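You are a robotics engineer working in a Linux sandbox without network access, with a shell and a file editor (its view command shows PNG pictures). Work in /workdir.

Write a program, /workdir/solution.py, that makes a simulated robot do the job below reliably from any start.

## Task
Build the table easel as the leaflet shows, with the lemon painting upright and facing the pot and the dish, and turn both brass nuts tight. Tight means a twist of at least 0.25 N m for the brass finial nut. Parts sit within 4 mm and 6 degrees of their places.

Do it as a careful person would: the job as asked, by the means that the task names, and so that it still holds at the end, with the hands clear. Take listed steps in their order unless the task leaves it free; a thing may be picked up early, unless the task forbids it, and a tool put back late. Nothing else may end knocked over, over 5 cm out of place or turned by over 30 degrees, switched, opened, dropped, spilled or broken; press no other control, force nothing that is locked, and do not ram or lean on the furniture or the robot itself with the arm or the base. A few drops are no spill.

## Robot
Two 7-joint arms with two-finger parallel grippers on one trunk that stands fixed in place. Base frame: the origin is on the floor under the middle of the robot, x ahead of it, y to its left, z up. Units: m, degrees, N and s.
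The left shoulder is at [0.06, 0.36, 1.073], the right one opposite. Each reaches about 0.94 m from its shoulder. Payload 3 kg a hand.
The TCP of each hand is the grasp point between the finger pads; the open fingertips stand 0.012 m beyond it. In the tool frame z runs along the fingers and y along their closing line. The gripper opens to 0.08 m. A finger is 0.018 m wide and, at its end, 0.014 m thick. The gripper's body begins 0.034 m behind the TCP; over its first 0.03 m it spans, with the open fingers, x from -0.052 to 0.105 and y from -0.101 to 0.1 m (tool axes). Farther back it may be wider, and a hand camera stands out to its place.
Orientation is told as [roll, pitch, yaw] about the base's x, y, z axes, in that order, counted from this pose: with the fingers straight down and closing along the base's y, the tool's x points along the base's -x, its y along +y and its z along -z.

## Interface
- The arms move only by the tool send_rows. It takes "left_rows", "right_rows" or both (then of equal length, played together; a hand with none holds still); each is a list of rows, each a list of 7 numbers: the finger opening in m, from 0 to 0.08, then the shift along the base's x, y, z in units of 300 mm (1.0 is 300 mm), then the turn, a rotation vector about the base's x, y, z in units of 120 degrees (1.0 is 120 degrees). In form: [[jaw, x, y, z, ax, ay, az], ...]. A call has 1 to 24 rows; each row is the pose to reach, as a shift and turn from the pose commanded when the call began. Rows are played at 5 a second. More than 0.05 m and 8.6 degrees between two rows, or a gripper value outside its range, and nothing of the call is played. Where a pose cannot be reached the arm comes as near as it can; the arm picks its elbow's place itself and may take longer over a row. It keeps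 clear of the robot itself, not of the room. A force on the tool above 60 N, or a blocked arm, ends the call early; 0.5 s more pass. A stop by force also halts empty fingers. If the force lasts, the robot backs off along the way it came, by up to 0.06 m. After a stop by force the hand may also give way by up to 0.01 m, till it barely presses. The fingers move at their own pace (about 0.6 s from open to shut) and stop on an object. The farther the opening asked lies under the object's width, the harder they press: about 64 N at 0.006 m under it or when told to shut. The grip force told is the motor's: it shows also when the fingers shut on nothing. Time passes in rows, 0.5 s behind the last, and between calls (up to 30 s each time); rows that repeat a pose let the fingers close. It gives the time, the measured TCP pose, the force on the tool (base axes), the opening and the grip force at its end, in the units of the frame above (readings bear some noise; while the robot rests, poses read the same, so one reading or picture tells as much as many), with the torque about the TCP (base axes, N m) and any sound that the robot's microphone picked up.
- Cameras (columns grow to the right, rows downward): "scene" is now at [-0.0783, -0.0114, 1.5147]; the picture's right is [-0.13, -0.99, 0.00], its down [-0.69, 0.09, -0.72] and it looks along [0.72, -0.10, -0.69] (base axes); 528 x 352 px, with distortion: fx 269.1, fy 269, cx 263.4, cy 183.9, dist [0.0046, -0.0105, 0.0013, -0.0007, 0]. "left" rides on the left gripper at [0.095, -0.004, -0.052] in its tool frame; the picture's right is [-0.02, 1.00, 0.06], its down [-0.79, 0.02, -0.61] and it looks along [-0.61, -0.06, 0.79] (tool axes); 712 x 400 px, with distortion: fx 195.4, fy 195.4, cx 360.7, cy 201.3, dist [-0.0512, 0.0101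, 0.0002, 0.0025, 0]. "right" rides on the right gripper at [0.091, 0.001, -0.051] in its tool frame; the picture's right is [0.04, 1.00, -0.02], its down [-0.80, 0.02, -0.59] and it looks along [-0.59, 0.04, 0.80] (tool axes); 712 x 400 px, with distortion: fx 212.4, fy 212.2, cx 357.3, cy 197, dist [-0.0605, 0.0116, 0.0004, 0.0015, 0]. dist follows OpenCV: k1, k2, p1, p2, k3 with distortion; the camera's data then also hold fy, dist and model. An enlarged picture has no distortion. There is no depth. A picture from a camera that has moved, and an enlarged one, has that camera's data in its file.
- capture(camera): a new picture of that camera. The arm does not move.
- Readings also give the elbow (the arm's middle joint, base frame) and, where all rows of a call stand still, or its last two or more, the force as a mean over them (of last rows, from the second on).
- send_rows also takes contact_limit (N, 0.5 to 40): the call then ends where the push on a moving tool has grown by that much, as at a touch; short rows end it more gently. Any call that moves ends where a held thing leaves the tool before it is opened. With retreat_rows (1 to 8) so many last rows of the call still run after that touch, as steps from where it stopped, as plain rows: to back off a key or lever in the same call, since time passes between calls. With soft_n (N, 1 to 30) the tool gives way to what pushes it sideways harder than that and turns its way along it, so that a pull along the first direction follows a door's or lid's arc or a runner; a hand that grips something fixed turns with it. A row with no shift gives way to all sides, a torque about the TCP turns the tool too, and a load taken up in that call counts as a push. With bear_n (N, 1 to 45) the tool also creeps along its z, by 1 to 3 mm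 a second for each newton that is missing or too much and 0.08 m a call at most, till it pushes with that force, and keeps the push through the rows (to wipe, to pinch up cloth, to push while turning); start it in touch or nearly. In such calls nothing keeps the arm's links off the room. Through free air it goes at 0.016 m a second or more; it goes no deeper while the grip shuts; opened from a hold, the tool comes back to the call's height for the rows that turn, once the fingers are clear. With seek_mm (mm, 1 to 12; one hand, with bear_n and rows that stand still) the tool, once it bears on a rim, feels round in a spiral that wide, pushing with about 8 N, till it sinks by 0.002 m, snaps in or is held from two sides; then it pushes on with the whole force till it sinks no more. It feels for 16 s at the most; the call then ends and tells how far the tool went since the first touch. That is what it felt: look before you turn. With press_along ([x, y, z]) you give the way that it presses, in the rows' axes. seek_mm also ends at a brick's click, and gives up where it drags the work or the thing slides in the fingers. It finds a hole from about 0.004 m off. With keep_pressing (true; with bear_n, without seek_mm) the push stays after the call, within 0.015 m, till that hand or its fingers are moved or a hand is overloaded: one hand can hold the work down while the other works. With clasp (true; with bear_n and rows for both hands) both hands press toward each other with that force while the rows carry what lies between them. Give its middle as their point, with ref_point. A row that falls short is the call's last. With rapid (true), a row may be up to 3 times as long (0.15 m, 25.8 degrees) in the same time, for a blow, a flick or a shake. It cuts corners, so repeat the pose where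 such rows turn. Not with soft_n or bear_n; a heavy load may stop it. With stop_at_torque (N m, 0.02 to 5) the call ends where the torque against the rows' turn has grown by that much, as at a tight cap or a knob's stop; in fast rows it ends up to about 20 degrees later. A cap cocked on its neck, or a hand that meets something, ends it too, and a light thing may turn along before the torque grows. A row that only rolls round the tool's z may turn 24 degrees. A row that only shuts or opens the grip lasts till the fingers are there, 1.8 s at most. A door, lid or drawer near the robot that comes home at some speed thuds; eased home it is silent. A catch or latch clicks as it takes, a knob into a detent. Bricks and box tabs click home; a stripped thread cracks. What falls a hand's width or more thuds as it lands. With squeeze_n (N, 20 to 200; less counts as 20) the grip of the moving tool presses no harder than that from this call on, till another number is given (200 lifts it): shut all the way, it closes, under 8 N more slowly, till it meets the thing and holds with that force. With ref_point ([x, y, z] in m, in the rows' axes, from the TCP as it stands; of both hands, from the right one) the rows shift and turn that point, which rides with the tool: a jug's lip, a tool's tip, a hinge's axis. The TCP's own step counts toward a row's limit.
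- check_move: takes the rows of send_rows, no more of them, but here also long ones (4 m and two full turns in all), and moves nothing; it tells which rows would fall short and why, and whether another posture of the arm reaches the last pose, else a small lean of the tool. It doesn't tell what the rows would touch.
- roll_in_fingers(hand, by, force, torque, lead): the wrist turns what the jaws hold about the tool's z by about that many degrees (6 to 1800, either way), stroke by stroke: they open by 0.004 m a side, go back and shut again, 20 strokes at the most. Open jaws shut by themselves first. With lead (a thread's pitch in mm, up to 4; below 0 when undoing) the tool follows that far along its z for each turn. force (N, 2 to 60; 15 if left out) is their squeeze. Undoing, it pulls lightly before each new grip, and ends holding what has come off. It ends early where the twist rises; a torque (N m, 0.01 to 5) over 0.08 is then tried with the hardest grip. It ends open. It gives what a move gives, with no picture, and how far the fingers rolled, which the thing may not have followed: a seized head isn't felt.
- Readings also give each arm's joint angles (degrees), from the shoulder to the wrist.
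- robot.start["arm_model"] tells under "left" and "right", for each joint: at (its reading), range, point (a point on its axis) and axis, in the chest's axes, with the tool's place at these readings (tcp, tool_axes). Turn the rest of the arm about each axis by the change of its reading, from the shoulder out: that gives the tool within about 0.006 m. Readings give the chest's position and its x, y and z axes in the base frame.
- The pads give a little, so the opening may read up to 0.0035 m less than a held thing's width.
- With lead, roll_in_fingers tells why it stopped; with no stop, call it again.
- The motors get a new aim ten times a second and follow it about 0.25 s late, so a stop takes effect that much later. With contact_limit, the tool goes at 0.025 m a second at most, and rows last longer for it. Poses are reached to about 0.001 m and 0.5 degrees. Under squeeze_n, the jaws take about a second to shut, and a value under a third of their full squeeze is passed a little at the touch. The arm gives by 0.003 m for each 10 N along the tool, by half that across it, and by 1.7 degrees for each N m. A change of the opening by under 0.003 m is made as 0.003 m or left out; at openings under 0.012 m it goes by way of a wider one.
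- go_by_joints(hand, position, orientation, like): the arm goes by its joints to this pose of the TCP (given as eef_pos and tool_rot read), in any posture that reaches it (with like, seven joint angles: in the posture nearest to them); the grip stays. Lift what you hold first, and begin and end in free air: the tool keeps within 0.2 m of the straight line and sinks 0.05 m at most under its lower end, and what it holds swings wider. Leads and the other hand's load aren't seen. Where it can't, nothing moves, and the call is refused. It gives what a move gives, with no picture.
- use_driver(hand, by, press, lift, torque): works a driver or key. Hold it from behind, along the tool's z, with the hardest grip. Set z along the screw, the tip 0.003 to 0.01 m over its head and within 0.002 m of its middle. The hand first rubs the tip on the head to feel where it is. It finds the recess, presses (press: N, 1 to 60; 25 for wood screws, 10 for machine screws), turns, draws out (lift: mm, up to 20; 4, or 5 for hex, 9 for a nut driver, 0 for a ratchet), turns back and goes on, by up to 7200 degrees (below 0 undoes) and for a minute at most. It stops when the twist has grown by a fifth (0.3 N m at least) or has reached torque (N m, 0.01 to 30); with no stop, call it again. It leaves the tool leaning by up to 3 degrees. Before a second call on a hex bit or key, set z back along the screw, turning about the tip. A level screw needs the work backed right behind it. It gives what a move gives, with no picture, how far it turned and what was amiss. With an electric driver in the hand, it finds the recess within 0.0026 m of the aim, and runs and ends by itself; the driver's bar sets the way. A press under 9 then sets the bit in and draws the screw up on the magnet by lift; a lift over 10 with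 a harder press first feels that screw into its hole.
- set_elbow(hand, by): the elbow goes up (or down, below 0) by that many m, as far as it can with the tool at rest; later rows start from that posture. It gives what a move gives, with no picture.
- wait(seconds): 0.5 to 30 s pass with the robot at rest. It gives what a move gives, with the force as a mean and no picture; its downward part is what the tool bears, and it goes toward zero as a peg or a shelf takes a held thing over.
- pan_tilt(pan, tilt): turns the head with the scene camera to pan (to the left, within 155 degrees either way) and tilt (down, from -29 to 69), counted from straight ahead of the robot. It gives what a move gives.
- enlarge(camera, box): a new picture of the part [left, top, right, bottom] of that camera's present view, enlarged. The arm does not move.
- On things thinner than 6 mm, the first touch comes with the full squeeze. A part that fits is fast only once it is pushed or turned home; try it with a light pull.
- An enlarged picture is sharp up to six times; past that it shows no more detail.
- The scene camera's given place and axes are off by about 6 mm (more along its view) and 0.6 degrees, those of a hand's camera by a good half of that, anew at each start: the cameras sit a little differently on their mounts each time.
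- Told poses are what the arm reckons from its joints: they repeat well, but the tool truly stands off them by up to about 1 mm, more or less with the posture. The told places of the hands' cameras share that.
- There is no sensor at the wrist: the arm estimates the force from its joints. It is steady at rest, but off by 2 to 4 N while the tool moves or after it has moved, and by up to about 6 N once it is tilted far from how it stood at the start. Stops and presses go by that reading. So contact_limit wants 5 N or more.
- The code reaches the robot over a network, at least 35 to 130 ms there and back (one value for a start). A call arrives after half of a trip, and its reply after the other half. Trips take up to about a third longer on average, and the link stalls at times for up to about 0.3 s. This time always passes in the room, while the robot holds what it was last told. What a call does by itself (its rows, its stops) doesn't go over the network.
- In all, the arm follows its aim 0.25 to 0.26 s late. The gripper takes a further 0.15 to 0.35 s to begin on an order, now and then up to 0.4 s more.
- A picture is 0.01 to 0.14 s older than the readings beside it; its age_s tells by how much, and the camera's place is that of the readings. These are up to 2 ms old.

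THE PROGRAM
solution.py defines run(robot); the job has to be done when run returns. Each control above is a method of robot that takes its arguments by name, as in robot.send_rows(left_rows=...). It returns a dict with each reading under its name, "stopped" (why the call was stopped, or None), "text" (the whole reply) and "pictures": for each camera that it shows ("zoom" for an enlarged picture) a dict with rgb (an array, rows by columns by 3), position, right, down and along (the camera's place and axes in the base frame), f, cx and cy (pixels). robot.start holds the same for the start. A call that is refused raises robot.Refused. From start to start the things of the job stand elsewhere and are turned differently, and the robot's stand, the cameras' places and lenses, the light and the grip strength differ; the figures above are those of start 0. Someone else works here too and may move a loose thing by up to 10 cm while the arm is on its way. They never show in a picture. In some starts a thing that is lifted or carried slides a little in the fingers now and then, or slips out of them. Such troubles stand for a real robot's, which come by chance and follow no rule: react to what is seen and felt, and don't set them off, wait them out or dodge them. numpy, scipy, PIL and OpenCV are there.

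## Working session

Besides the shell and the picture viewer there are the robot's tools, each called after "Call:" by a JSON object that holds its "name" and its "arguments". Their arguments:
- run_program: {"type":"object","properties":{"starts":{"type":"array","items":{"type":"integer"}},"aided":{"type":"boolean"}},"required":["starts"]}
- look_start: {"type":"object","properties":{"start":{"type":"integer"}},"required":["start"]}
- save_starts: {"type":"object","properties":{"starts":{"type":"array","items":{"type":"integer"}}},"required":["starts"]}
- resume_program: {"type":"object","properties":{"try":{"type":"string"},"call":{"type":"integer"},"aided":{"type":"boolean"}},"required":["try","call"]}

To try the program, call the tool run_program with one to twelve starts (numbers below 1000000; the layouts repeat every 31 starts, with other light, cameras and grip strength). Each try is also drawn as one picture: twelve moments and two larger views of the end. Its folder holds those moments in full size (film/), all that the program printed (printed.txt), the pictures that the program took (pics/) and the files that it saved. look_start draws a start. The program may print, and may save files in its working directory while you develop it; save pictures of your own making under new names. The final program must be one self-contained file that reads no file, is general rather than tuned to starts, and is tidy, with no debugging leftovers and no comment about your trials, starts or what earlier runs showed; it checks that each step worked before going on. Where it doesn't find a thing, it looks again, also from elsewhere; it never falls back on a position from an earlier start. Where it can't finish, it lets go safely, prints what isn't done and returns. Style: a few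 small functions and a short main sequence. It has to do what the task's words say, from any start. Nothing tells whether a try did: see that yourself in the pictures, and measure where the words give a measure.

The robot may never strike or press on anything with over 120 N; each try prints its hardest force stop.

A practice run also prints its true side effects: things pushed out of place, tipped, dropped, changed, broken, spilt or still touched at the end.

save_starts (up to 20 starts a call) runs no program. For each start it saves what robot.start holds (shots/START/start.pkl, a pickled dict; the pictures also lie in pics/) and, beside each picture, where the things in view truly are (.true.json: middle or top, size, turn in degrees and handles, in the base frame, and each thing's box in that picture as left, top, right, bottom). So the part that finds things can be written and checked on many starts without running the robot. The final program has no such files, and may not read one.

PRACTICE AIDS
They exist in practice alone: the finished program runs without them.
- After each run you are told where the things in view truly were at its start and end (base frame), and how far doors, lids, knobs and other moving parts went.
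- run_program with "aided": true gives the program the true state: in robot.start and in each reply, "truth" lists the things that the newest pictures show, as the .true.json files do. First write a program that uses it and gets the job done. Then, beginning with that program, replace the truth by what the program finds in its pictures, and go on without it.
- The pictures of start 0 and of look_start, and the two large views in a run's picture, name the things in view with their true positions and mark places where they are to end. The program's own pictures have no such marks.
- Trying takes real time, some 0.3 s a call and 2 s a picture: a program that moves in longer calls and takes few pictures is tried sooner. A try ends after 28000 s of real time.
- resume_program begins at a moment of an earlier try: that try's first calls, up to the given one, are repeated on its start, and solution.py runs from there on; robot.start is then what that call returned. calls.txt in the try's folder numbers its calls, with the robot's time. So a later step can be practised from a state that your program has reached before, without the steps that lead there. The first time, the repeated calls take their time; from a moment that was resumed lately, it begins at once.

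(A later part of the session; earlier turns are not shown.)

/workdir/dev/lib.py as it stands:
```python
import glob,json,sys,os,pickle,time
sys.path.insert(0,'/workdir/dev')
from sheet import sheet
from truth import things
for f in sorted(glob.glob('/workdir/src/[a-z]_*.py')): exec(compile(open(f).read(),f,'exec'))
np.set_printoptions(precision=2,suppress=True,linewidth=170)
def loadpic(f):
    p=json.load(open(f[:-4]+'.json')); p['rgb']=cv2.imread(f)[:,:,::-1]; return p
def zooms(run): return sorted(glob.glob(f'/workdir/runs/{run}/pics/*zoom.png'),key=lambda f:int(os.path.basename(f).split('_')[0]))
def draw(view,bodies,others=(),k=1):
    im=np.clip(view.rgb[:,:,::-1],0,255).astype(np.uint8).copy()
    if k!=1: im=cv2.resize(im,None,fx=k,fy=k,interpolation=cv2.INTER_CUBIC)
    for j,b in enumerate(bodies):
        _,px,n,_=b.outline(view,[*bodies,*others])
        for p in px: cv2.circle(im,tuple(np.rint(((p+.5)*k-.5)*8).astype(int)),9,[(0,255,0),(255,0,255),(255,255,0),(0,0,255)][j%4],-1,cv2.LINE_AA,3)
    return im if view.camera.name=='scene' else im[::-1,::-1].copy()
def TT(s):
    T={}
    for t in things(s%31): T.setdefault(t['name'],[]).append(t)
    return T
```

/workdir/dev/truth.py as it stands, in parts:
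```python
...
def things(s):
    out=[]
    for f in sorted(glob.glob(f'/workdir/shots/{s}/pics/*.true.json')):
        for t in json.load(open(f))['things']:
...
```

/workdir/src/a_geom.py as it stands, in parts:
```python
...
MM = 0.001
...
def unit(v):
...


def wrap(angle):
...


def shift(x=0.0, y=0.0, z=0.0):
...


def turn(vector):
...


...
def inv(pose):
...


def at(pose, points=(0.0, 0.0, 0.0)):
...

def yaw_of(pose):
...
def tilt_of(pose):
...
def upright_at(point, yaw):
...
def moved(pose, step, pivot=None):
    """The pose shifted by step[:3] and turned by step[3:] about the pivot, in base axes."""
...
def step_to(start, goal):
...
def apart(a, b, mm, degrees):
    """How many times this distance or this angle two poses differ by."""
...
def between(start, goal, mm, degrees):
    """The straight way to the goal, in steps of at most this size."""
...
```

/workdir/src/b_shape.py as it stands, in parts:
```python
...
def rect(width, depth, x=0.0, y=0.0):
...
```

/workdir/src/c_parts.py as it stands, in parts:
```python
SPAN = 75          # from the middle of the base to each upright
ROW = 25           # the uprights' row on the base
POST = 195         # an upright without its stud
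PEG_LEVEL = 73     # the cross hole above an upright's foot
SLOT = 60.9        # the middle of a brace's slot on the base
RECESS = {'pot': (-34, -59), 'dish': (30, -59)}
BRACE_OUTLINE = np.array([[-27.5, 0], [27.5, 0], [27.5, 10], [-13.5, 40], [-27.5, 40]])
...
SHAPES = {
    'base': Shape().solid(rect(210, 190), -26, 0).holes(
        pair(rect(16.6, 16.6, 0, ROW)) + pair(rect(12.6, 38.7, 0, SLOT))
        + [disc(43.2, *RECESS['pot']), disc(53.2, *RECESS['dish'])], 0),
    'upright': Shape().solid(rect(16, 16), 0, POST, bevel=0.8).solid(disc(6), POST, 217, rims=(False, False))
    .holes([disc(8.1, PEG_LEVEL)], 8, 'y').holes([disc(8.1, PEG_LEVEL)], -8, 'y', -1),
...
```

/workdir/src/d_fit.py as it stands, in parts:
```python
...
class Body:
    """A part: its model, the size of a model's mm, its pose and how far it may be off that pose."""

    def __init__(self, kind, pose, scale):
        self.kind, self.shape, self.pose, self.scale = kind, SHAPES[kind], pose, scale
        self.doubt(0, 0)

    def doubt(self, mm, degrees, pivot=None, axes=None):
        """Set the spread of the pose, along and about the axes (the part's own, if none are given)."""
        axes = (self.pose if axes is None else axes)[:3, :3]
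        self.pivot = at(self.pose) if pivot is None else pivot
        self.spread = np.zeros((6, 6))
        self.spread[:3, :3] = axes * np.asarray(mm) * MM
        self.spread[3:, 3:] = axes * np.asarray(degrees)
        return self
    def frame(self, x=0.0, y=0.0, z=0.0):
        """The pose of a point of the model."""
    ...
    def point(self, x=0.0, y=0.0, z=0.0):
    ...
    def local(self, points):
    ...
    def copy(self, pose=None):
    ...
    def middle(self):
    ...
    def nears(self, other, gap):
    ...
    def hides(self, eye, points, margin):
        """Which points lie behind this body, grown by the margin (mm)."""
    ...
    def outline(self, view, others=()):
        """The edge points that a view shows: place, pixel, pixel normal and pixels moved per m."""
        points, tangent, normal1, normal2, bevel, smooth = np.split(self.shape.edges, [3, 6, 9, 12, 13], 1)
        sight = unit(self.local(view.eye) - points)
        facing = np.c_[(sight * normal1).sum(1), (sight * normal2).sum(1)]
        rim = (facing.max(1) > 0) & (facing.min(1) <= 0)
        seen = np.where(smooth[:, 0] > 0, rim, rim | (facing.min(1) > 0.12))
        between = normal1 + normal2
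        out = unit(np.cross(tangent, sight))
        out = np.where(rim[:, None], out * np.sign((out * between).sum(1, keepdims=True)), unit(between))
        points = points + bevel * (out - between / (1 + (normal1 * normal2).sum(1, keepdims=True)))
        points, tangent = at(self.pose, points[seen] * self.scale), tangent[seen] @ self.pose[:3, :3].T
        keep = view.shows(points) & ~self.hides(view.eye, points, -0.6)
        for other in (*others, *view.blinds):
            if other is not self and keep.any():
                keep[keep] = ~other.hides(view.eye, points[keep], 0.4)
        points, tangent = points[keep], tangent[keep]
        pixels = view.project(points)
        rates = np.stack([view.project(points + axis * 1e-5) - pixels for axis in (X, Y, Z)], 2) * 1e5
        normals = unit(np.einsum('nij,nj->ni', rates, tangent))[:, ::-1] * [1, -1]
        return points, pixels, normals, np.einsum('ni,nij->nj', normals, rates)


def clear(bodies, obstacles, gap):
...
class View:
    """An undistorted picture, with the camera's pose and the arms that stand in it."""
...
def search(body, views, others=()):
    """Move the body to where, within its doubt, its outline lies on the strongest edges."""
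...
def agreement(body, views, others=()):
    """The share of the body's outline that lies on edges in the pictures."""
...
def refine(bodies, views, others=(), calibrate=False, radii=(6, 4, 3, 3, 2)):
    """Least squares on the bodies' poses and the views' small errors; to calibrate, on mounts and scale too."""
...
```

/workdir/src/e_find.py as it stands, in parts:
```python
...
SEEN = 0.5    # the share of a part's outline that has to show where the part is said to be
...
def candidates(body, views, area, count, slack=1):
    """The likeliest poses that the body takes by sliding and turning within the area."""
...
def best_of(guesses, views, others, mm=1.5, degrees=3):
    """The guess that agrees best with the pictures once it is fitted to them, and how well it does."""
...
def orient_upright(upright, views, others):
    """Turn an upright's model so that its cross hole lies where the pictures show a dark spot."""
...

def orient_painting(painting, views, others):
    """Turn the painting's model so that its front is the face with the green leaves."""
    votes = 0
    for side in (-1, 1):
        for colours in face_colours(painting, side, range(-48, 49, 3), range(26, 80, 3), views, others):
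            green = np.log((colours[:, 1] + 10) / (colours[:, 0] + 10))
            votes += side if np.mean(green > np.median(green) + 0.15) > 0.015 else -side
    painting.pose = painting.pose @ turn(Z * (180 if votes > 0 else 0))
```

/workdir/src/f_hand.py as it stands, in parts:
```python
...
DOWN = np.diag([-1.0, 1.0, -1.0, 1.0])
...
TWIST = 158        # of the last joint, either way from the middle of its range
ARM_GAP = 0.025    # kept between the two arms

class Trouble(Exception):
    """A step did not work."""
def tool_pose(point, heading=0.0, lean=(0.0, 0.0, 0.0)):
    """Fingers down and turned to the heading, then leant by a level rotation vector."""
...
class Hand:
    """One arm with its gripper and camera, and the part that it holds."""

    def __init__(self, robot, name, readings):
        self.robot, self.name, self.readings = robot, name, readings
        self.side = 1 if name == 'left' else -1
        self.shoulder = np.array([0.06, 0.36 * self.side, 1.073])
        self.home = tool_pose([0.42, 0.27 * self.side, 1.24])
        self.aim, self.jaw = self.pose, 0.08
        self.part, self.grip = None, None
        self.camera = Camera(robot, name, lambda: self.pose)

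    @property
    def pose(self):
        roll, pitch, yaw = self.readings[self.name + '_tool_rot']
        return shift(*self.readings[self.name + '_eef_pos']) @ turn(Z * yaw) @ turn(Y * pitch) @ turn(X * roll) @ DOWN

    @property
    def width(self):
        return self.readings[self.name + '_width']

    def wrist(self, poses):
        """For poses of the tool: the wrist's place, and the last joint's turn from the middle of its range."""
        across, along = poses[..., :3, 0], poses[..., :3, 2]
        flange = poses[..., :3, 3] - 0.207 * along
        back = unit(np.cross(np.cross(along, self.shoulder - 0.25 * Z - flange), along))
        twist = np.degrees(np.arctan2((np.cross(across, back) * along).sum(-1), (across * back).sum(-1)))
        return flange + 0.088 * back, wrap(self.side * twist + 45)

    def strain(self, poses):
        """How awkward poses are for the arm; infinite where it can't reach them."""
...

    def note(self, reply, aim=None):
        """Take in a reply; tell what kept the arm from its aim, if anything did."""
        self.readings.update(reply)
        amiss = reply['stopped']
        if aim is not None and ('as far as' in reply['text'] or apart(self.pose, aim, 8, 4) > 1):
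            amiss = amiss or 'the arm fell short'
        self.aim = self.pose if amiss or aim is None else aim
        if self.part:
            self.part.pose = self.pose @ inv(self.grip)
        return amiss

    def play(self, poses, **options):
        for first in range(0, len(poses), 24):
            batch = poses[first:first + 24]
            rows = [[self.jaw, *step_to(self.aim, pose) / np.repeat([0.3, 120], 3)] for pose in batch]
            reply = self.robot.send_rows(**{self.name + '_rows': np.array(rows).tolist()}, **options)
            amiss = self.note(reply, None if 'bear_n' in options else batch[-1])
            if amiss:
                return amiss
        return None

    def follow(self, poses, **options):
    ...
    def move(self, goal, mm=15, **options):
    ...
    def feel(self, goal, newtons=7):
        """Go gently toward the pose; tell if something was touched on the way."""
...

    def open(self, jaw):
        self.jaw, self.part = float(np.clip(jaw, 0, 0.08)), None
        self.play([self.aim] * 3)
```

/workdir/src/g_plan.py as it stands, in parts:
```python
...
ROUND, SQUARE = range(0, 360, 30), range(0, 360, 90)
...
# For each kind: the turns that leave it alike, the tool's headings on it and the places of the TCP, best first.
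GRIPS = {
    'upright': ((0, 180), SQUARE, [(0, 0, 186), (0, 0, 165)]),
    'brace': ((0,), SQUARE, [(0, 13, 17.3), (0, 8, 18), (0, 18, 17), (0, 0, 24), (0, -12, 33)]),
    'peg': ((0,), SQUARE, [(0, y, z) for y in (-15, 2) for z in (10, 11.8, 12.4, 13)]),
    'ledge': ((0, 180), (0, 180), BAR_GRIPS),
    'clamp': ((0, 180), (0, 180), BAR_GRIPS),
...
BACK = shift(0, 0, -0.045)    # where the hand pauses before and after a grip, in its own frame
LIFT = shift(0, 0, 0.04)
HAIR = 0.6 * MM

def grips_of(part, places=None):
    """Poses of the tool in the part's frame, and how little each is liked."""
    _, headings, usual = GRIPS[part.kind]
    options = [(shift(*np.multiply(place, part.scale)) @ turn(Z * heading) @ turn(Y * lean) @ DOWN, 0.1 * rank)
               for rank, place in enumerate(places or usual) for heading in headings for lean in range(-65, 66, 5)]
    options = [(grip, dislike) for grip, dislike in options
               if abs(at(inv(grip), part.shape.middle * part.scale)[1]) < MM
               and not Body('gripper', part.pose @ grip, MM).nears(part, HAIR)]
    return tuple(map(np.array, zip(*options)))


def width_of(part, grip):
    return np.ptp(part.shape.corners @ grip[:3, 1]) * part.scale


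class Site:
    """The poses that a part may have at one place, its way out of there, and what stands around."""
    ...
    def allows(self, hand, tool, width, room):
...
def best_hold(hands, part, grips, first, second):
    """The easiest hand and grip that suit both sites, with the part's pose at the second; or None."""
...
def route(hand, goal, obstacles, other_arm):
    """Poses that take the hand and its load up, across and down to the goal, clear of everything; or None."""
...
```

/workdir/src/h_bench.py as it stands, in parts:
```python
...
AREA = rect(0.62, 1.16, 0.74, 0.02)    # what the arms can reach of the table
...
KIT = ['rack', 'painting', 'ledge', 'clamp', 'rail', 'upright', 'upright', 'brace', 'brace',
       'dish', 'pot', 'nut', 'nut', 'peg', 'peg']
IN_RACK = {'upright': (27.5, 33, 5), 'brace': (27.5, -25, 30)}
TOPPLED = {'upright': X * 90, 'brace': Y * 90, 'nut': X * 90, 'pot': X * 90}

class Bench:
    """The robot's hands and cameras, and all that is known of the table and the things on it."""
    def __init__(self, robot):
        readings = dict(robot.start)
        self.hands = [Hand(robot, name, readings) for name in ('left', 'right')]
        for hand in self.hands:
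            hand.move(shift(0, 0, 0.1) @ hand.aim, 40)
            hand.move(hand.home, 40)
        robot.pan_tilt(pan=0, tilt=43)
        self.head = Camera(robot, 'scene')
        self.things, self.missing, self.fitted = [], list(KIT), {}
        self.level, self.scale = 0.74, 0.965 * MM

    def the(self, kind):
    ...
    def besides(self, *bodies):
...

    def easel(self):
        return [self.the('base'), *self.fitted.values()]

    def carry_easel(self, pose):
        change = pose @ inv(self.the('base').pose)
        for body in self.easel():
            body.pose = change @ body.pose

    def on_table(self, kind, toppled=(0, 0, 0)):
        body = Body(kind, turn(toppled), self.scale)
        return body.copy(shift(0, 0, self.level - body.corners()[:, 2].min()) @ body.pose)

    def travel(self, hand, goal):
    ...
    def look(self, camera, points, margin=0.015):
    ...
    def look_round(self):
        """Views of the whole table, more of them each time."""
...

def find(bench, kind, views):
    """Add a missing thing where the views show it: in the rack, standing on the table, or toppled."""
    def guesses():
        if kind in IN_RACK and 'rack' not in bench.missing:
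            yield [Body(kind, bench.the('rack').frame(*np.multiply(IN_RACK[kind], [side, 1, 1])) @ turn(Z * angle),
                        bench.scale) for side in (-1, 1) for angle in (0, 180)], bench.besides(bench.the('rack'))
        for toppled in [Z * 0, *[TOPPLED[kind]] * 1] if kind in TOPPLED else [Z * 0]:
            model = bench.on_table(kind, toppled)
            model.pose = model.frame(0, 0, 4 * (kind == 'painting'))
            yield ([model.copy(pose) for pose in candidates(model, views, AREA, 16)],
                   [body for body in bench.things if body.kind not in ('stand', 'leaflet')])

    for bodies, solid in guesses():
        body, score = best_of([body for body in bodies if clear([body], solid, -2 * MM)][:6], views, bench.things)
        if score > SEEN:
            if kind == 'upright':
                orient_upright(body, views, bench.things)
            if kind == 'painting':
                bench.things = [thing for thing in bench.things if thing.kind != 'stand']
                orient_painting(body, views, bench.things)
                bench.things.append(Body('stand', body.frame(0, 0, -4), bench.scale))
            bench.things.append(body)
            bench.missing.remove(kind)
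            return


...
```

```bash
cd /workdir && python - <<'EOF'
import re
def sub(f,a,b,n=1):
    s=open(f).read(); assert a in s,(f,a); open(f,'w').write(s.replace(a,b,n))
f='src/d_fit.py'
sub(f,'''    """A part: its model, the size of a model's mm, its pose and how far it may be off that pose."""

    def __init__(self, kind, pose, scale):
        self.kind, self.shape, self.pose, self.scale = kind, SHAPES[kind], pose, scale
        self.doubt(0, 0)
''','''    """A part: its model, the size of a model's mm, its pose on what carries it, and how far it may be off."""

    def __init__(self, kind, pose, scale):
        self.kind, self.shape, self.scale = kind, SHAPES[kind], scale
        self.carrier, self.offset = None, pose
        self.pivot, self.spread = pose[:3, 3], np.zeros((6, 6))

    @property
    def pose(self):
        return self.carrier.pose @ self.offset if self.carrier else self.offset

    @pose.setter
    def pose(self, pose):
        self.offset = inv(self.carrier.pose) @ pose if self.carrier else pose

    def ride_on(self, carrier):
        self.carrier, self.pose = carrier, self.pose
''')
sub(f,'''        between = normal1 + normal2
''','''        both = normal1 + normal2
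''')
sub(f,"(out * between).sum(1, keepdims=True)), unit(between))","(out * both).sum(1, keepdims=True)), unit(both))")
sub(f,"(out - between /","(out - both /")
f='src/f_hand.py'
sub(f,'''    def __init__(self, robot, name, readings):
        self.robot, self.name, self.readings = robot, name, readings
''','''    def __init__(self, robot, name):
        self.robot, self.name = robot, name
''')
sub(f,'''        self.aim, self.jaw = self.pose, 0.08
        self.part, self.grip = None, None
''','''        self.jaw, self.part = 0.08, None
        self.note(robot.start)
''')
s=open(f).read()
a=s.index("    @property\n    def pose(self):"); b=s.index("    def wrist(")
s=s[:a]+'''    @property
    def grip(self):
        return inv(self.part.offset)

'''+s[b:]
a=s.index("    def note("); b=s.index("    def play(")
s=s[:a]+'''    def note(self, reply, aim=None):
        """Take in a reply; tell what kept the arm from its aim, if anything did."""
        roll, pitch, yaw = reply[self.name + '_tool_rot']
        self.pose = shift(*reply[self.name + '_eef_pos']) @ turn(Z * yaw) @ turn(Y * pitch) @ turn(X * roll) @ DOWN
        self.width, amiss = reply[self.name + '_width'], reply.get('stopped')
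        if aim is not None and ('as far as' in reply['text'] or apart(self.pose, aim, 8, 4) > 1):
            amiss = amiss or 'the arm fell short'
        self.aim = self.pose if amiss or aim is None else aim
        return amiss

'''+s[b:]
a=s.index("    def open(")
s=s[:a]+'''    def open(self, jaw):
        if self.part and self.part.carrier is self:
            self.part.ride_on(None)
        self.jaw, self.part = float(np.clip(jaw, 0, 0.08)), None
        self.play([self.aim] * 3)

    def shut_on(self, part, width):
        self.open(0)
        if not -4 * MM < self.width - width < 2 * MM:
            raise Trouble(f'the fingers missed the {part.kind}')
        self.part = part
        part.ride_on(self)


'''
open(f,'w').write(s)
f='src/g_plan.py'
sub(f,"GRIPS = {\n","GRIPS = {\n    'base': ((0,), (90, 270), [(-4.5, -59, 9)]),\n")
sub(f,"* part.scale)[1]) < MM","* part.scale)[1]) < 5 * MM")
sub(f,"    return np.ptp(part.shape.corners @ grip[:3, 1]) * part.scale","    return (WEB if part.kind == 'base' else np.ptp(part.shape.corners @ grip[:3, 1])) * part.scale")
sub(f,"def grips_of(part, places=None):","def grips_of(part, suits=lambda grip: True):")
sub(f,"_, headings, usual = GRIPS","_, headings, places = GRIPS")
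sub(f,"enumerate(places or usual)","enumerate(places)")
sub(f,"               if abs(at(inv(grip)","               if suits(grip) and abs(at(inv(grip)")
sub('src/c_parts.py',"RECESS = ","WEB = 19.3         # the wood between the base's two recesses, as the fingers meet it\nRECESS = ")
f='src/h_bench.py'
sub(f,'''        readings = dict(robot.start)
        self.hands = [Hand(robot, name, readings) for name in ('left', 'right')]''','''        self.hands = [Hand(robot, name) for name in ('left', 'right')]''')
s=open(f).read()
a=s.index("    def easel("); b=s.index("    def on_table(")
s=s[:a]+'''    def easel(self):
        return [self.the('base'), *self.fitted.values()]

    def loose(self):
        return [body for body in self.besides(*self.easel()) if body.kind in KIT]

'''+s[b:]
a=s.index("def find(bench")
s=s[:a]+'''def guesses(bench, kind, views):
    """Where a thing may be, batch by batch: in the rack, standing on the table, toppled."""
    if kind in IN_RACK and 'rack' not in bench.missing:
        yield [Body(kind, bench.the('rack').frame(*np.multiply(IN_RACK[kind], [side, 1, 1])) @ turn(Z * angle), bench.scale)
               for side in (-1, 1) for angle in (0, 180)]
    for toppled in (0 * Z, *TOPPLED.get(kind, ())):
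        model = bench.on_table(kind, toppled)
        model.pose = model.frame(0, 0, IN_STAND * (kind == 'painting'))
        yield [model.copy(pose) for pose in candidates(model, views, AREA, 16)]


def find(bench, kind, views):
    """Add a missing thing where the views show it."""
    def has_room(body):
        solid = [other for other in bench.things if other.kind not in ('stand', 'leaflet')
                 and not (other.kind == 'rack' and kind in IN_RACK)]
        return clear([body], solid, -2 * MM) and all(np.linalg.norm(body.middle() - other.middle()) > 0.015 for other in solid)

    for batch in guesses(bench, kind, views):
        body, score = best_of(list(filter(has_room, batch))[:6], views, bench.things)
        if score > SEEN:
            if kind == 'upright':
                orient_upright(body, views, bench.things)
            if kind == 'painting':
                bench.things = [thing for thing in bench.things if thing.kind != 'stand']
                orient_painting(body, views, bench.things)
                bench.things.append(Body('stand', body.frame(0, 0, -IN_STAND), bench.scale))
            bench.things.append(body)
            bench.missing.remove(kind)
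            return


def remount(views, change):
    """Correct the mounts of the views' cameras so that what they see moves by this change."""
    for camera, view in {view.camera: view for view in views}.items():
        camera.mount = inv(view.told) @ change @ view.told @ camera.mount
    for view in views:
        view.pose = view.told @ view.camera.mount


def find_base(bench, views):
    """Find the base, and from it the kit's scale, the table's height and how the cameras sit."""
    model, from_head = bench.on_table('base'), [view for view in views if view.camera is bench.head]
    poses, found = candidates(model, from_head, AREA, 4, 3), []
    for hand in bench.hands:
        own = [view for view in views if view.camera is hand.camera]
        base, _ = best_of([model.copy(pose) for pose in poses], own, (), 16, 2)
        refine([base.doubt(8, [0.05, 0.05, 2])], own, (), True, (10, 10, 8, 6, 4, 3, 2))
        found.append(base)
        remount(own, shift(0, 0, found[0].point()[2] - base.point()[2]))
    base, seeming = found[0], found[0].copy().doubt(10, [0.3, 0.3, 0.6])
    search(seeming, from_head)
    remount(from_head, base.pose @ inv(seeming.pose))
    refine([base], views, (), True)
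    if agreement(base, views) < 0.7:
        raise Trouble('the base is not to be seen')
    bench.things, bench.scale, bench.level = [base], base.scale, base.corners()[:, 2].min()


def find_room(bench, views):
    """Find the table by its near right corner, and the leaflet by its foot."""
    model = Body('table', shift(0, 0, bench.level), MM)
    corners = candidates(model, views, rect(0.3, 0.5, 0.5, -0.42), 3, 3)
    table, _ = best_of([model.copy(pose) for pose in corners], views, (), 3, 1)
    table.pose = upright_at([*table.point()[:2], bench.level], yaw_of(table.pose))
    leaflet = Body('leaflet', model.pose, MM)
    foot = candidates(leaflet, views, rect(0.2, 0.5, *table.point(460, 600)[:2]), 1, 2)[0]
    leaflet.pose = foot @ turn(Z * (0 if foot[0, 1] > 0 else 180))
    bench.things += [table, leaflet]


def free_spots(bench, near, radius, avoid):
    """Bare places on the table for a thing of this radius, the roomy and near ones first."""
    spots = np.array([(x, y, bench.level) for x in np.arange(0.48, 0.82, 0.02) for y in np.arange(-0.5, 0.5, 0.02)])
    spots = spots[bench.the('table').local(spots)[:, :2].min(1) * MM > radius + 0.015]
    hulls = [cv2.convexHull(body.corners()[:, :2].astype(np.float32)) for body in avoid if body.kind != 'table']
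    room = np.array([min(-cv2.pointPolygonTest(hull, spot[:2], True) for hull in hulls) for spot in spots]) - radius
    merit = np.minimum(room, 0.05) - 0.1 * np.linalg.norm(spots - near, axis=1) - 0.1 * spots[:, 0]
    chosen = []
    for index in np.argsort(-merit):
        if room[index] > 0.008 and all(np.linalg.norm(spots[index] - spot) > 0.07 for spot in chosen):
            chosen.append(spots[index])
    return chosen


def touch_table(bench):
    """The table's height, as the shut fingertips feel it."""
    spot = free_spots(bench, np.array([0.55, 0, bench.level]), 0.02, bench.things)[0]
    hand = bench.hands[int(spot[1] < 0)]
    site = Site(shift(*spot), bench.things)
    poses = [tool_pose(spot + 0.03 * Z, heading * hand.side) for heading in range(0, -180, -30)]
    above = max(poses, key=lambda pose: site.allows(hand, pose, 0, 0.02))
    hand.jaw = 0
    bench.travel(hand, above)
    if not hand.feel(shift(0, 0, -0.045) @ above):
        raise Trouble('the table is not to be felt')
    level = at(hand.pose, TIP * Z)[2]
    hand.move(above @ BACK)
    return level


def survey(bench):
    """Find everything, and settle the heights and the cameras' mounts."""
    *_, views = bench.look_round()
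    find_base(bench, views)
    find_room(bench, views)
    bench.missing = list(KIT)
    for kind in KIT:
        find(bench, kind, views)
    rise = touch_table(bench) - bench.level
    bench.level += rise
    remount(views, shift(0, 0, rise))
    for body in bench.things:
        body.pose = shift(0, 0, rise) @ body.pose
    parts = [body.doubt([3, 3, 0.05], [0.02, 0.02, 2]) for body in (bench.the('base'), *bench.loose())]
    refine(parts, views, bench.things, True, (5, 3, 2))
    bench.scale = parts[0].scale


def review(bench):
    """Look over the table, and search from more sides for what is missing or no longer where it was."""
    base = bench.the('base')
    for views in bench.look_round():
        refine([base.doubt([3, 3, 0], [0, 0, 1])], views, bench.things)
        gone = [body for body in (base, *bench.loose()) if agreement(body, views, bench.things) < SEEN]
        if not gone and not bench.missing:
            return
    if base in gone:
        poses = [base.pose, *candidates(base, views, AREA, 4, 2)]
        base.pose = best_of([base.copy(pose) for pose in poses], views, (), [4, 4, 0])[0].pose
        gone.remove(base)
    bench.things = bench.besides(*gone)
    bench.missing += [body.kind for body in gone]
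    for kind in sorted(bench.missing, key=KIT.index):
        find(bench, kind, views)


'''
s=s.replace("TOPPLED = {'upright': X * 90, 'brace': Y * 90, 'nut': X * 90, 'pot': X * 90}","IN_STAND = 4\nTOPPLED = {'upright': [X * 90], 'brace': [Y * 90, Y * -90], 'nut': [X * 90], 'pot': [X * 90]}")
s=s.replace("self.things, self.missing, self.fitted = [], list(KIT), {}","self.things, self.missing, self.fitted = [], [], {}")
open(f,'w').write(s)
sub('src/f_hand.py',"ARM_GAP =","TIP = 0.012        # of the fingers, beyond the TCP\nARM_GAP =")
EOF
cat > src/i_handle.py <<'EOF'
# ---------------------------------------------------------------- handling parts

WORK = upright_at([0.62, -0.02, 0], -103)    # where both hands reach all sides of the easel


def measure(bench, bodies, views):
    """Fit the bodies to the views, each within its doubt."""
    for body in bodies:
        search(body, views, bench.things)
    refine(bodies, views, bench.things)
    for body in bodies:
        if agreement(body, views, bench.things) < GLIMPSED:
            raise Trouble(f'the {body.kind} is not where it should be')


def widest_jaw(bench, hand, tool, part):
    """The opening that leaves the fingers as much room toward the part as toward its neighbours."""
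    width = width_of(part, inv(part.pose) @ tool)
    for room in (0.01, 0.007, 0.005, 0.003):
        if clear(hand.bodies(tool, width + 3 * room)[:2], bench.besides(part), HAIR):
            return min(width + 2 * room, 0.08)
    return width + 0.004


def take(bench, hand, part, grip):
    """Look at a part again from close by, and shut the fingers on it."""
    bench.travel(bench.other(hand), bench.other(hand).home)
    hand.jaw = 0.08
    bench.travel(hand, part.pose @ grip @ BACK)
    part.doubt([4, 4, 0.3], [0.3, 0.3, 3], axes=np.eye(4))
    measure(bench, [part], [bench.look(hand.camera, part.corners(), 0.025)])
    tool = part.pose @ grip
    hand.jaw = widest_jaw(bench, hand, tool, part)
    hand.follow(between(hand.aim, tool @ BACK, 10, 5) + [tool @ BACK] * 3)
    if hand.feel(tool):
        raise Trouble(f'the fingers met something on their way to the {part.kind}')
    hand.shut_on(part, width_of(part, grip))


def lift(bench, hand, part, grip):
    take(bench, hand, part, grip)
    hand.move(LIFT @ hand.aim, 4)


def let_go(bench, hand):
    hand.open(widest_jaw(bench, hand, hand.pose, hand.part))
    hand.move(hand.aim @ BACK, 8)


def set_down(bench, hand, pose):
    """Stand the held part on the table."""
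    part = hand.part
    bench.travel(hand, LIFT @ pose @ hand.grip)
    part.doubt([3, 1, 3], [0.5, 3, 0.5], at(hand.pose), hand.pose)
    measure(bench, [part], [bench.look(camera, part.corners(), 0.025) for camera in (hand.camera, bench.head)])
    hand.move(shift(0, 0, 0.012) @ pose @ hand.grip)
    if not hand.feel(shift(0, 0, -0.012) @ pose @ hand.grip):
        raise Trouble(f'the {part.kind} did not meet the table')
    let_go(bench, hand)


def site_of(bench, part):
    return Site(part.pose, bench.besides(part), GRIPS[part.kind][0])


def put_aside(bench, part, near, avoid=(), serves=lambda site: True):
    """Move a part to a bare place on the table that serves."""
    model, source, grips = bench.on_table(part.kind), site_of(bench, part), grips_of(part)
    radius = np.linalg.norm(model.corners()[:, :2], axis=1).max()
    for spot in free_spots(bench, near, radius, [*bench.besides(part), *avoid])[:8]:
        for angle in sorted(ROUND, key=lambda angle: abs(wrap(angle))):
            pose = upright_at([*spot[:2], 0], yaw_of(part.pose) + angle) @ model.pose
            site = Site(pose, bench.besides(part), GRIPS[part.kind][0])
            hold = serves(site) and best_hold(bench.hands, part, grips, site, source)
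            if hold:
                hand, grip, part.pose = hold
                lift(bench, hand, part, grip)
                return set_down(bench, hand, pose)
    raise Trouble(f'no hand can take the {part.kind} as it lies')


def slide_paths(start, goal):
    """Ways to slide to about the goal, the nearest first, that turn early, evenly or late."""
    offsets = itertools.product((0, 0.015, 0.03, 0.05), np.arange(-0.08, 0.09, 0.02), (0, -8, 8, 16))
    for x, y, angle in sorted(offsets, key=lambda offset: np.linalg.norm(np.multiply(offset, [2.5, 1, 0.004]))):
        step = step_to(start, moved(goal, np.array([x, y, 0, 0, 0, angle]))) * [1, 1, 0, 0, 0, 1]
        for powers in ([1, 1, 1, 1, 1, 1], [1, 3, 1, 1, 1, 3], [3, 1, 1, 1, 1, 1]):
            yield [moved(start, step * share ** np.array(powers)) for share in np.linspace(0.1, 1, 10)]


def slide_base(bench, goal):
    """Clear a lane, and slide the base along it by the wood between its recesses."""
    base, table = bench.the('base'), bench.the('table')
    small = [body for body in bench.loose() if body.kind in ('peg', 'nut', 'pot', 'dish')]
    large = bench.besides(table, bench.the('leaflet'), *bench.easel(), *small)
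    for path in slide_paths(base.pose, goal):
        lane = [base.copy(pose) for pose in path]
        if table.local(at(path[-1]))[0] > 65 and clear(lane[::-1], large, 0.007):
            break
    else:
        raise Trouble('there is no room to slide the base')
    for body in small:
        if not clear(lane, [body], 0.009):
            put_aside(bench, body, body.point(), lane)
    around = bench.besides(*bench.easel())
    hold = best_hold(bench.hands, base, grips_of(base), site_of(bench, base), Site(path[-1], around))
    if not hold:
        raise Trouble('no hand can take the base')
    hand, grip, _ = hold
    take(bench, hand, base, grip)
    stops = [hand.aim, *(moved(hand.aim, step_to(hand.aim, pose @ grip) * [1, 1, 0, 0, 0, 1]) for pose in path)]
    hand.follow([pose for a, b in zip(stops, stops[1:]) for pose in between(a, b, 6, 2)], contact_limit=20)
    let_go(bench, hand)
    review(bench)
    if apart(base.pose, path[-1], 10, 5) > 1:
        raise Trouble('the base did not follow the hand')


def pull_rack(bench):
    """Draw the rack a little nearer by one of the braces in it."""
    rack = bench.the('rack')
    inside = [body for body in bench.loose() if body.kind in IN_RACK and body.nears(rack, 0)]
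    for brace in (body for body in inside if body.kind == 'brace'):
        site = site_of(bench, brace)
        hold = best_hold(bench.hands, brace, grips_of(brace), site, site)
        if hold:
            hand, grip, _ = hold
            pull = shift(*unit((hand.shoulder - rack.point()) * [1, 1, 0]) * 0.035)
            lane = [rack.copy(pull @ rack.pose)]
            for body in bench.loose():
                if body not in (rack, *inside) and not clear(lane, [body], 0.006):
                    put_aside(bench, body, body.point(), lane)
            take(bench, hand, brace, grip)
            hand.move(pull @ hand.aim, 3, contact_limit=15)
            let_go(bench, hand)
            for body in {rack, *inside} - {brace}:
                body.pose = pull @ body.pose
            return


EOF
cat > src/j_joint.py <<'EOF'
# ---------------------------------------------------------------- joining parts

ENDS = [(-SPAN, 0, 0), (SPAN, 0, 0)]
# For each kind: its mate, its place on the mate as it enters, its way in and how deep (mm),
# where it waits before that, and the spots on it that the cameras watch.
JOINTS = {
    'upright': ('base', (SPAN, ROW, 0), -Z, 21, (0, 0, 20), [(0, 0, 0), (0, 0, 130)]),
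    'brace': ('base', (SPAN, SLOT, 10), -Z, 10, (0, 7, 15), [(0, 0, 0)]),
    'peg': ('upright', (0, -34.5, PEG_LEVEL), Y, 26.5, (0, -12, 0), [(0, 15, 0)]),
    'ledge': ('upright', (0, 0, POST), -Z, 118, (0, 0, 38), ENDS),
    'painting': ('ledge', (0, 0, 16), -Z, 6, (0, 0, 135), [(-50, 0, 0), (50, 0, 0)]),
    'clamp': ('upright', (0, 0, POST), -Z, 20, (0, 0, 38), ENDS),
    'rail': ('upright', (0, 0, 218), -Z, 23, (0, 0, 15), ENDS),
    'nut': ('upright', (0, 0, 218), -Z, 10, (0, 0, 12), [(0, 0, 0)]),
    'dish': ('base', (*RECESS['dish'], 0), -Z, 5, (0, 0, 15), [(0, 0, 0)]),
    'pot': ('base', (*RECESS['pot'], 0), -Z, 5, (0, 0, 20), [(0, 0, 10)]),
}
FIRST_GO = {'peg': 11, 'ledge': 30, 'nut': 1}    # how deep the hand that brings these takes them
BRINK = -2.5                                     # the depth at which a part is lined up


class Joint:
    """The place of one part on the easel, reckoned from the parts that take it."""

    def __init__(self, bench, kind, side):
        mate, place, self.way, self.depth, self.wait, self.spots = JOINTS[kind]
        self.kind, self.scale, self.first_go = kind, bench.scale, FIRST_GO.get(kind, self.depth)
        self.place = np.multiply(place, [side or 1, 1, 1])
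        self.mates = [bench.the('base')] if mate == 'base' else [
            body for (its_kind, its_side), body in sorted(bench.fitted.items()) if its_kind == mate and side in (0, its_side)]

    def pose(self, depth=0.0, offset=(0, 0, 0)):
        points = [mate.point(*self.place) for mate in self.mates]
        along = points[1] - points[0] if len(points) > 1 else self.mates[0].pose[:3, 0]
        mouth = upright_at(np.mean(points, 0), np.degrees(np.arctan2(along[1], along[0])))
        return mouth @ shift(*(self.way * depth + offset) * self.scale)

    def depth_of(self, part):
        return at(inv(self.pose()) @ part.pose) @ self.way / self.scale

    def site(self, obstacles):
        inside = self.pose(self.first_go)
        return Site(inside, obstacles, way=self.pose(0, self.wait) @ inv(inside))

    def suits(self, grip):
        """A nut is held from straight above, and the ledge so that its right end stays free."""
        if self.kind == 'ledge':
            return grip[0, 3] < -0.02 and grip[0, 0] < 0 and grip[0, 2] > -0.01
        return self.kind != 'nut' or grip[2, 2] < -0.999


def fetch(bench, joint):
    """Lift a part in a grip in which it can be set in; where there is none, stand it elsewhere first."""
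    parts = sorted((body for body in bench.loose() if body.kind == joint.kind), key=lambda body: body.point()[0])
    if not parts:
        raise Trouble(f'no {joint.kind} is to be seen')
    hands = bench.hands[:1] if joint.kind == 'ledge' else bench.hands
    grips, seat = grips_of(parts[0], joint.suits), joint.site(bench.besides(*parts))
    for _ in range(2):
        for part in parts:
            hold = best_hold(hands, part, grips, seat, site_of(bench, part))
            if hold:
                hand, grip, part.pose = hold
                lift(bench, hand, part, grip)
                return hand
        put_aside(bench, parts[0], at(joint.pose()), serves=lambda site: best_hold(hands, parts[0], grips, seat, site))
    raise Trouble(f'no grip on the {joint.kind} serves')


def post_observer(bench, hand, joint, deepest):
    """Bring the free hand's camera to where it sees the joint from another side than the working hand's."""
    free, mouth = bench.other(hand), joint.pose(min(deepest, max(joint.depth_of(hand.part), 0)))
    spots = at(mouth, np.multiply(joint.spots, joint.scale))
    probes = np.vstack([spots + 0.012 * axis for axis in (X, -X, Y, -Y, Z)])
    arm = [body for tool in (hand.pose, mouth @ hand.grip, joint.pose(deepest) @ hand.grip, mouth @ hand.grip @ BACK)
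           for body in hand.bodies(tool)]
    blinds = arm[4:8] + bench.besides(hand.part, bench.the('base'), *joint.mates)
    own = unit(hand.pose[:3, 1] * [1, 1, 0])
    options = []
    for heading, pitch, distance in itertools.product(range(-150, 151, 15), (22, 32, 45), (0.26, 0.32, 0.39)):
        towards = turn(Z * heading)
        eye = spots.mean(0) - at(towards @ turn(Y * pitch), X * distance)
        hidden = np.any([body.hides(eye, probes, 0) for body in blinds], axis=0).mean()
        for lean in (10, 25):
            pose = tool_pose(eye, heading, at(towards, -Y * lean)) @ shift(*-at(free.camera.offset))
            cost = 5 * hidden - 2 * (towards[:3, 0] @ own) ** 2 + 4 * distance + pitch / 60 + 0.4 * free.strain(pose)
            options.append((cost, pose))
    for cost, pose in sorted(options, key=lambda option: option[0]):
        bodies = free.bodies(pose, 0.08)
        if (np.isfinite(cost) and free.wrist(pose)[0][0] > 0.2 and clear(bodies, arm, 0.05)
                and clear(bodies, bench.things, 0.025) and route(free, pose, bench.things, hand.bodies())):
            free.jaw = 0.08
            return bench.travel(free, pose)
    return bench.travel(free, free.home)


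def sight(bench, part, joint, slack):
    """Measure a part and its mates from both hands."""
    for mate in joint.mates:
        mate.doubt(np.multiply([1.5, 1.5, 0.4], slack), np.multiply(MATE_TURNS[mate.kind], slack))
    spots = at(part.pose, np.multiply(joint.spots, joint.scale))
    views = [bench.look(hand.camera, spot, 0.05) for hand in bench.hands for spot in spots]
    measure(bench, [part, *joint.mates], views)


MATE_TURNS = {'base': [0, 0, 0.5], 'upright': [0.4, 0.4, 1], 'ledge': [1, 0.3, 0.5]}


def sight_held(bench, hand, joint, slack):
    hand.part.doubt(np.multiply([3, 1.5, 3], slack), np.multiply([0.5, 3, 0.5], slack), at(hand.pose), hand.pose)
    sight(bench, hand.part, joint, slack)


def line_up(bench, hand, joint):
    """Measure and correct until the held part stands right before its place."""
    dodge = shift(*np.copysign(2.2 * MM, joint.pose()[:3, :3] @ joint.wait))
    for _ in range(6):
        sight_held(bench, hand, joint, 0.6)
        error = step_to(hand.part.pose, joint.pose(BRINK))
        if joint.kind in ('nut', 'pot', 'dish'):
            error[5] = 0
        error[3:] *= np.abs(error[3:]) > 0.3
        if np.linalg.norm(np.cross(error[:3], joint.pose()[:3, :3] @ joint.way)) < 0.35 * MM and np.abs(error[3:]).max() < 0.6:
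            return
        goal = moved(hand.aim, error, hand.part.point())
        hand.follow(between(hand.aim, dodge @ goal, 10, 3) + [goal])


def advance(hand, joint, depth, newtons=7):
    """Take the held part along its way to this depth, or till it bears; tell how deep it is."""
    step = joint.pose()[:3, :3] @ joint.way * (depth - joint.depth_of(hand.part)) * joint.scale
    hand.feel(shift(*step) @ hand.aim, newtons)
    return joint.depth_of(hand.part)


def set_in(bench, hand, joint):
    """Bring the held part to its place and slide it in."""
    part = hand.part
    bench.travel(hand, joint.pose(0, joint.wait) @ hand.grip)
    post_observer(bench, hand, joint, joint.first_go)
    part.doubt([3, 1.5, 3], [0.5, 3, 0.5], at(hand.pose), hand.pose)
    measure(bench, [part], [bench.look(each.camera, part.corners(), 0.025) for each in bench.hands])
    hand.move(joint.pose(0, joint.wait) @ hand.grip)
    beyond = 5 if joint.first_go == joint.depth or joint.kind == 'nut' else 0
    for newtons in (7, 10, 14, 14):
        hand.move(joint.pose(BRINK) @ hand.grip, 8)
        line_up(bench, hand, joint)
        if advance(hand, joint, joint.first_go + beyond, newtons) > joint.first_go - 2.5:
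            return
    hand.move(joint.pose(BRINK) @ hand.grip, 4)
    hand.move(joint.pose(0, joint.wait) @ hand.grip, 8)
    raise Trouble(f'the {joint.kind} does not go in')


def push_home(bench, hand, joint):
    """Let go of a peg that has entered its hole, and push it in with the shut fingertips."""
    peg = hand.part
    let_go(bench, hand)
    behind = shift(0, -22 * joint.scale) @ turn(Z * 90) @ turn(Y * -35) @ DOWN @ shift(0.009, 0, -TIP)
    hand.open(0)
    start = joint.pose(joint.depth_of(peg) - 6) @ behind
    hand.move(start @ BACK)
    hand.move(start, 8)
    hand.feel(joint.pose(joint.depth + 1) @ behind, 10)
    hand.move(start, 8)
    hand.move(start @ BACK)


def hand_down(bench, hand, joint):
    """The other hand takes the ledge by its end, outside the uprights, and lowers it on to the pegs."""
    ledge, other = hand.part, bench.other(hand)
    grip = shift(*np.multiply([94, 0, 13], ledge.scale)) @ turn(Z * 180) @ turn(Y * -48) @ DOWN
    other.jaw = 0.07
    bench.travel(other, ledge.pose @ grip @ BACK @ BACK)
    other.move(ledge.pose @ grip @ BACK)
    seen = ledge.copy().doubt([2, 2, 1], 0.3)
    measure(bench, [seen], [bench.look(other.camera, ledge.point(SPAN, 0, 0), 0.05)])
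    if other.feel(seen.pose @ grip):
        raise Trouble('the fingers met something on their way to the ledge')
    other.shut_on(ledge, width_of(ledge, grip))
    let_go(bench, hand)
    post_observer(bench, other, joint, joint.depth)
    for newtons in (7, 12):
        if advance(other, joint, joint.depth + 5, newtons) > joint.depth - 3:
            break
    let_go(bench, other)


def screw_tight(bench, hand, joint):
    """Run a nut down its stud, and tighten it."""
    nut = hand.part
    for _ in range(4):
        reply = hand.robot.roll_in_fingers(hand=hand.name, by=1800, force=15, torque=0.35, lead=1.25)
        hand.note(reply)
        if 'twist' in reply['text']:
            break
    nut.pose = joint.pose(joint.depth)
    let_go(bench, hand)


def fit(bench, kind, side):
    """Fetch a part, join it to the easel, and see that it sits in its place."""
    joint = Joint(bench, kind, side)
    hand = fetch(bench, joint)
    part = hand.part
    set_in(bench, hand, joint)
    if kind in FIRST_GO:
        {'peg': push_home, 'ledge': hand_down, 'nut': screw_tight}[kind](bench, hand, joint)
    else:
        let_go(bench, hand)
    part.pose = joint.pose(joint.depth)
    sight(bench, part.doubt(2, 1), joint, 0.6)
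    if apart(part.pose, joint.pose(joint.depth), 3, 5) > 1:
        raise Trouble(f'the {kind} does not sit in its place')
    part.ride_on(bench.the('base'))
    bench.fitted[kind, side] = part


EOF
cat > src/k_main.py <<'EOF'
# ---------------------------------------------------------------- the job

FRAME = [('upright', -1), ('upright', 1), ('brace', -1), ('brace', 1), ('peg', -1), ('peg', 1),
         ('ledge', 0), ('painting', 0), ('clamp', 0), ('rail', 0), ('nut', -1), ('nut', 1)]
WARE = [('dish', 0), ('pot', 0)]


def bring_in_reach(bench):
    """Draw the rack nearer if the uprights in it are a long stretch away."""
    for upright in (body for body in bench.loose() if body.kind == 'upright'):
        site = site_of(bench, upright)
        if not best_hold(bench.hands, upright, grips_of(upright, lambda grip: tilt_of(grip @ DOWN) < 42), site, site):
            return pull_rack(bench)


def free_hands(bench):
    """After a mishap: stand what is held on the table, and draw back."""
    for hand in bench.hands:
        if hand.part and hand.width > 0.003 and hand.part.kind != 'base':
            model = bench.on_table(hand.part.kind)
            radius = np.linalg.norm(model.corners()[:, :2], axis=1).max()
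            bench.travel(bench.other(hand), bench.other(hand).home)
            spot = free_spots(bench, at(hand.home), radius, bench.besides(hand.part))[0]
            set_down(bench, hand, upright_at([*spot[:2], 0], yaw_of(hand.part.pose)) @ model.pose)
        elif apart(hand.aim, hand.home, 1, 1) > 1:
            hand.open(hand.width + 0.008)
            hand.move(hand.aim @ BACK, 8)


def attempt(bench, step, *details):
    for _ in range(3):
        try:
            if step is not survey:
                review(bench)
            return step(bench, *details)
        except Trouble as trouble:
            reason = trouble
            free_hands(bench)
    raise reason


def run(robot):
    bench = Bench(robot)
    try:
        attempt(bench, survey)
        home = bench.the('base').pose
        attempt(bench, slide_base, WORK)
        attempt(bench, bring_in_reach)
        for kind, side in FRAME:
            attempt(bench, fit, kind, side)
        attempt(bench, slide_base, home)
        for kind, side in WARE:
            attempt(bench, fit, kind, side)
    except Trouble as trouble:
        print(f'Stopped: {trouble}. Not fitted:', ', '.join(step[0] for step in FRAME + WARE if step not in bench.fitted))
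EOF
sed -i 's/^SEEN = 0.5 .*/SEEN = 0.5        # the share of a part'"'"'s outline that has to show where the part is said to be\nGLIMPSED = 0.3    # the same from close by, where faint edges are blurred/' src/e_find.py
cat > dev/s1.py <<'EOF'
from lib import *
NAME={'base':'easel base','upright':'easel upright','brace':'easel brace','peg':'ledge peg','ledge':'easel ledge','painting':'lemon painting','clamp':'dark clamp bar','rail':'easel head rail','pot':'blue water pot','dish':'white paint dish','nut':'brass finial nut'}
class Cam:
    def __init__(s,n): s.name=n; s.mount=np.eye(4)
def load(run):
    C={n:Cam(n) for n in ('scene','left','right')}
    vs=[View(loadpic(f),C[n]) for f,n in zip(zooms(run),['scene']*2+['left']*2+['right']*2+['left']*2+['right']*2)]
    f=f'/workdir/runs/{run}/blinds.pkl'
    if os.path.exists(f):
        for v,bl in zip(vs,pickle.load(open(f,'rb'))): v.blinds=[Body(k,p,MM) for k,p in bl]
    return vs
def truth(run):
    T={}
    for tr in pickle.load(open(f'/workdir/runs/{run}/truth.pkl','rb')):
        for t in tr or []:
            l=T.setdefault(t['name'],[])
            if not any(o['centre']==t['centre'] for o in l): l.append(t)
    return T
def compare(B,T,vs):
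    out=[]
    for b in B.things:
        if b.kind in('leaflet','stand','table'): continue
        a=agreement(b,vs,B.things); s=f'{b.kind[:2]}{a*100:.0f}/{agreement(b,vs[:2],B.things)*100:.0f}'
        if NAME.get(b.kind) in T:
            t=min(T[NAME[b.kind]],key=lambda t:np.linalg.norm(b.middle()-t['centre'])); d=np.linalg.norm((b.middle()-t['centre']))*1000
            e=min(abs(wrap(yaw_of(b.pose)+x-t['yaw'])) for x in GRIPS.get(b.kind,[[0]])[0]) if b.kind not in('pot','dish','nut') else 0
            if d>3 or e>3: s+=f'[{d:.0f}mm {e:.0f}d]'
        out.append(s)
    return ' '.join(out)
def offline(s):
    import lib
    run=os.path.basename(glob.glob(f'/workdir/runs/01[13]*start{s}')[0]); vs=load(run); T=truth(run)
    B=Bench.__new__(Bench); B.things,B.missing,B.fitted,B.level,B.scale=[],list(KIT),{},.74,.965e-3
    B.head=vs[0].camera; B.hands=[type('H',(),{'camera':vs[i].camera}) for i in (2,4)]; B.look_round=lambda:[vs]
    lib.touch_table=lambda b:T['easel base'][0]['foot_top_z'][0]
    survey(B); return B,T,vs
if __name__=='__main__':
  for s in sys.argv[1:]:
    t0=time.time(); B,T,vs=offline(s)
    print(s,round(time.time()-t0),round(B.scale*210/T['easel base'][0]['size'][0],3),compare(B,T,vs),B.missing)
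EOF
cd dev; export OMP_NUM_THREADS=1 OPENBLAS_NUM_THREADS=1; python s1.py 97 103 95 96 105 106 107 > /tmp/a.txt 2>&1 & python s1.py 108 109 110 111 112 113 114 > /tmp/b.txt 2>&1; wait; cat /tmp/a.txt /tmp/b.txt
```

```text
97 20 1.004 ba95/95 ra92/94 pa92/94 le97/96 cl95/92 ra96/93 up76/61 up74/64 br87/96 br88/100 di91/92 po82/76 nu93/88 nu91/91 pe84/77 pe83/82 []
103 20 1.007 ba96/98 ra91/94 pa90/95 le97/98 cl94/97 ra96/93[3mm 0d] up66/62 up65/60[2mm 4d] br81/91 br78/91 di86/88 po72/78 nu85/91 nu85/82 pe83/82 pe77/79[1mm 4d] []
95 20 0.999 ba94/98 ra90/94 pa95/93 le95/93 cl92/94 ra92/94[3mm 0d] up67/62 up68/57[3mm 1d] br85/99 br82/93[3mm 1d] di78/88[3mm 0d] po76/75 nu92/90[3mm 0d] nu87/82 pe79/78 pe77/73 []
Traceback (most recent call last):
  File "/workdir/dev/s1.py", line 39, in <module>
    t0=time.time(); B,T,vs=offline(s)
                           ~~~~~~~^^^
  File "/workdir/dev/s1.py", line 36, in offline
    survey(B); return B,T,vs
    ~~~~~~^^^
  File "/workdir/src/h_bench.py", line 178, in survey
    find_base(bench, views)
    ~~~~~~~~~^^^^^^^^^^^^^^
  File "/workdir/src/h_bench.py", line 129, in find_base
    raise Trouble('the base is not to be seen')
lib.Trouble: the base is not to be seen
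108 21 0.998 ba77/95[8mm 0d] ra63/88 le81/96[8mm 0d] cl60/56[10mm 0d] ra69/94[9mm 0d] up65/64[7mm 2d] up60/64[7mm 1d] br58/99[6mm 1d] br60/90[7mm 1d] di65/86[5mm 0d] po61/82[5mm 0d] nu64/85[6mm 0d] nu60/86[6mm 0d] pe69/86[7mm 0d] ['painting', 'peg']
109 21 1.006 ba94/94 ra94/95 pa96/93 le93/89 cl92/91 ra93/99 up79/80 up69/58 br87/90 br87/87 di82/85 po76/71 nu96/99 nu90/77 pe85/81 pe85/73 []
110 21 0.998 ba96/97 ra92/96 pa95/92 le96/93 cl91/90 ra94/100 up67/52 up66/56 br89/86 br90/86 di92/89 po78/75 nu90/90 nu90/85 pe83/86 pe83/81 []
Traceback (most recent call last):
  File "/workdir/dev/s1.py", line 39, in <module>
    t0=time.time(); B,T,vs=offline(s)
                           ~~~~~~~^^^
  File "/workdir/dev/s1.py", line 36, in offline
    survey(B); return B,T,vs
    ~~~~~~^^^
  File "/workdir/src/h_bench.py", line 178, in survey
    find_base(bench, views)
    ~~~~~~~~~^^^^^^^^^^^^^^
  File "/workdir/src/h_bench.py", line 129, in find_base
    raise Trouble('the base is not to be seen')
lib.Trouble: the base is not to be seen
```

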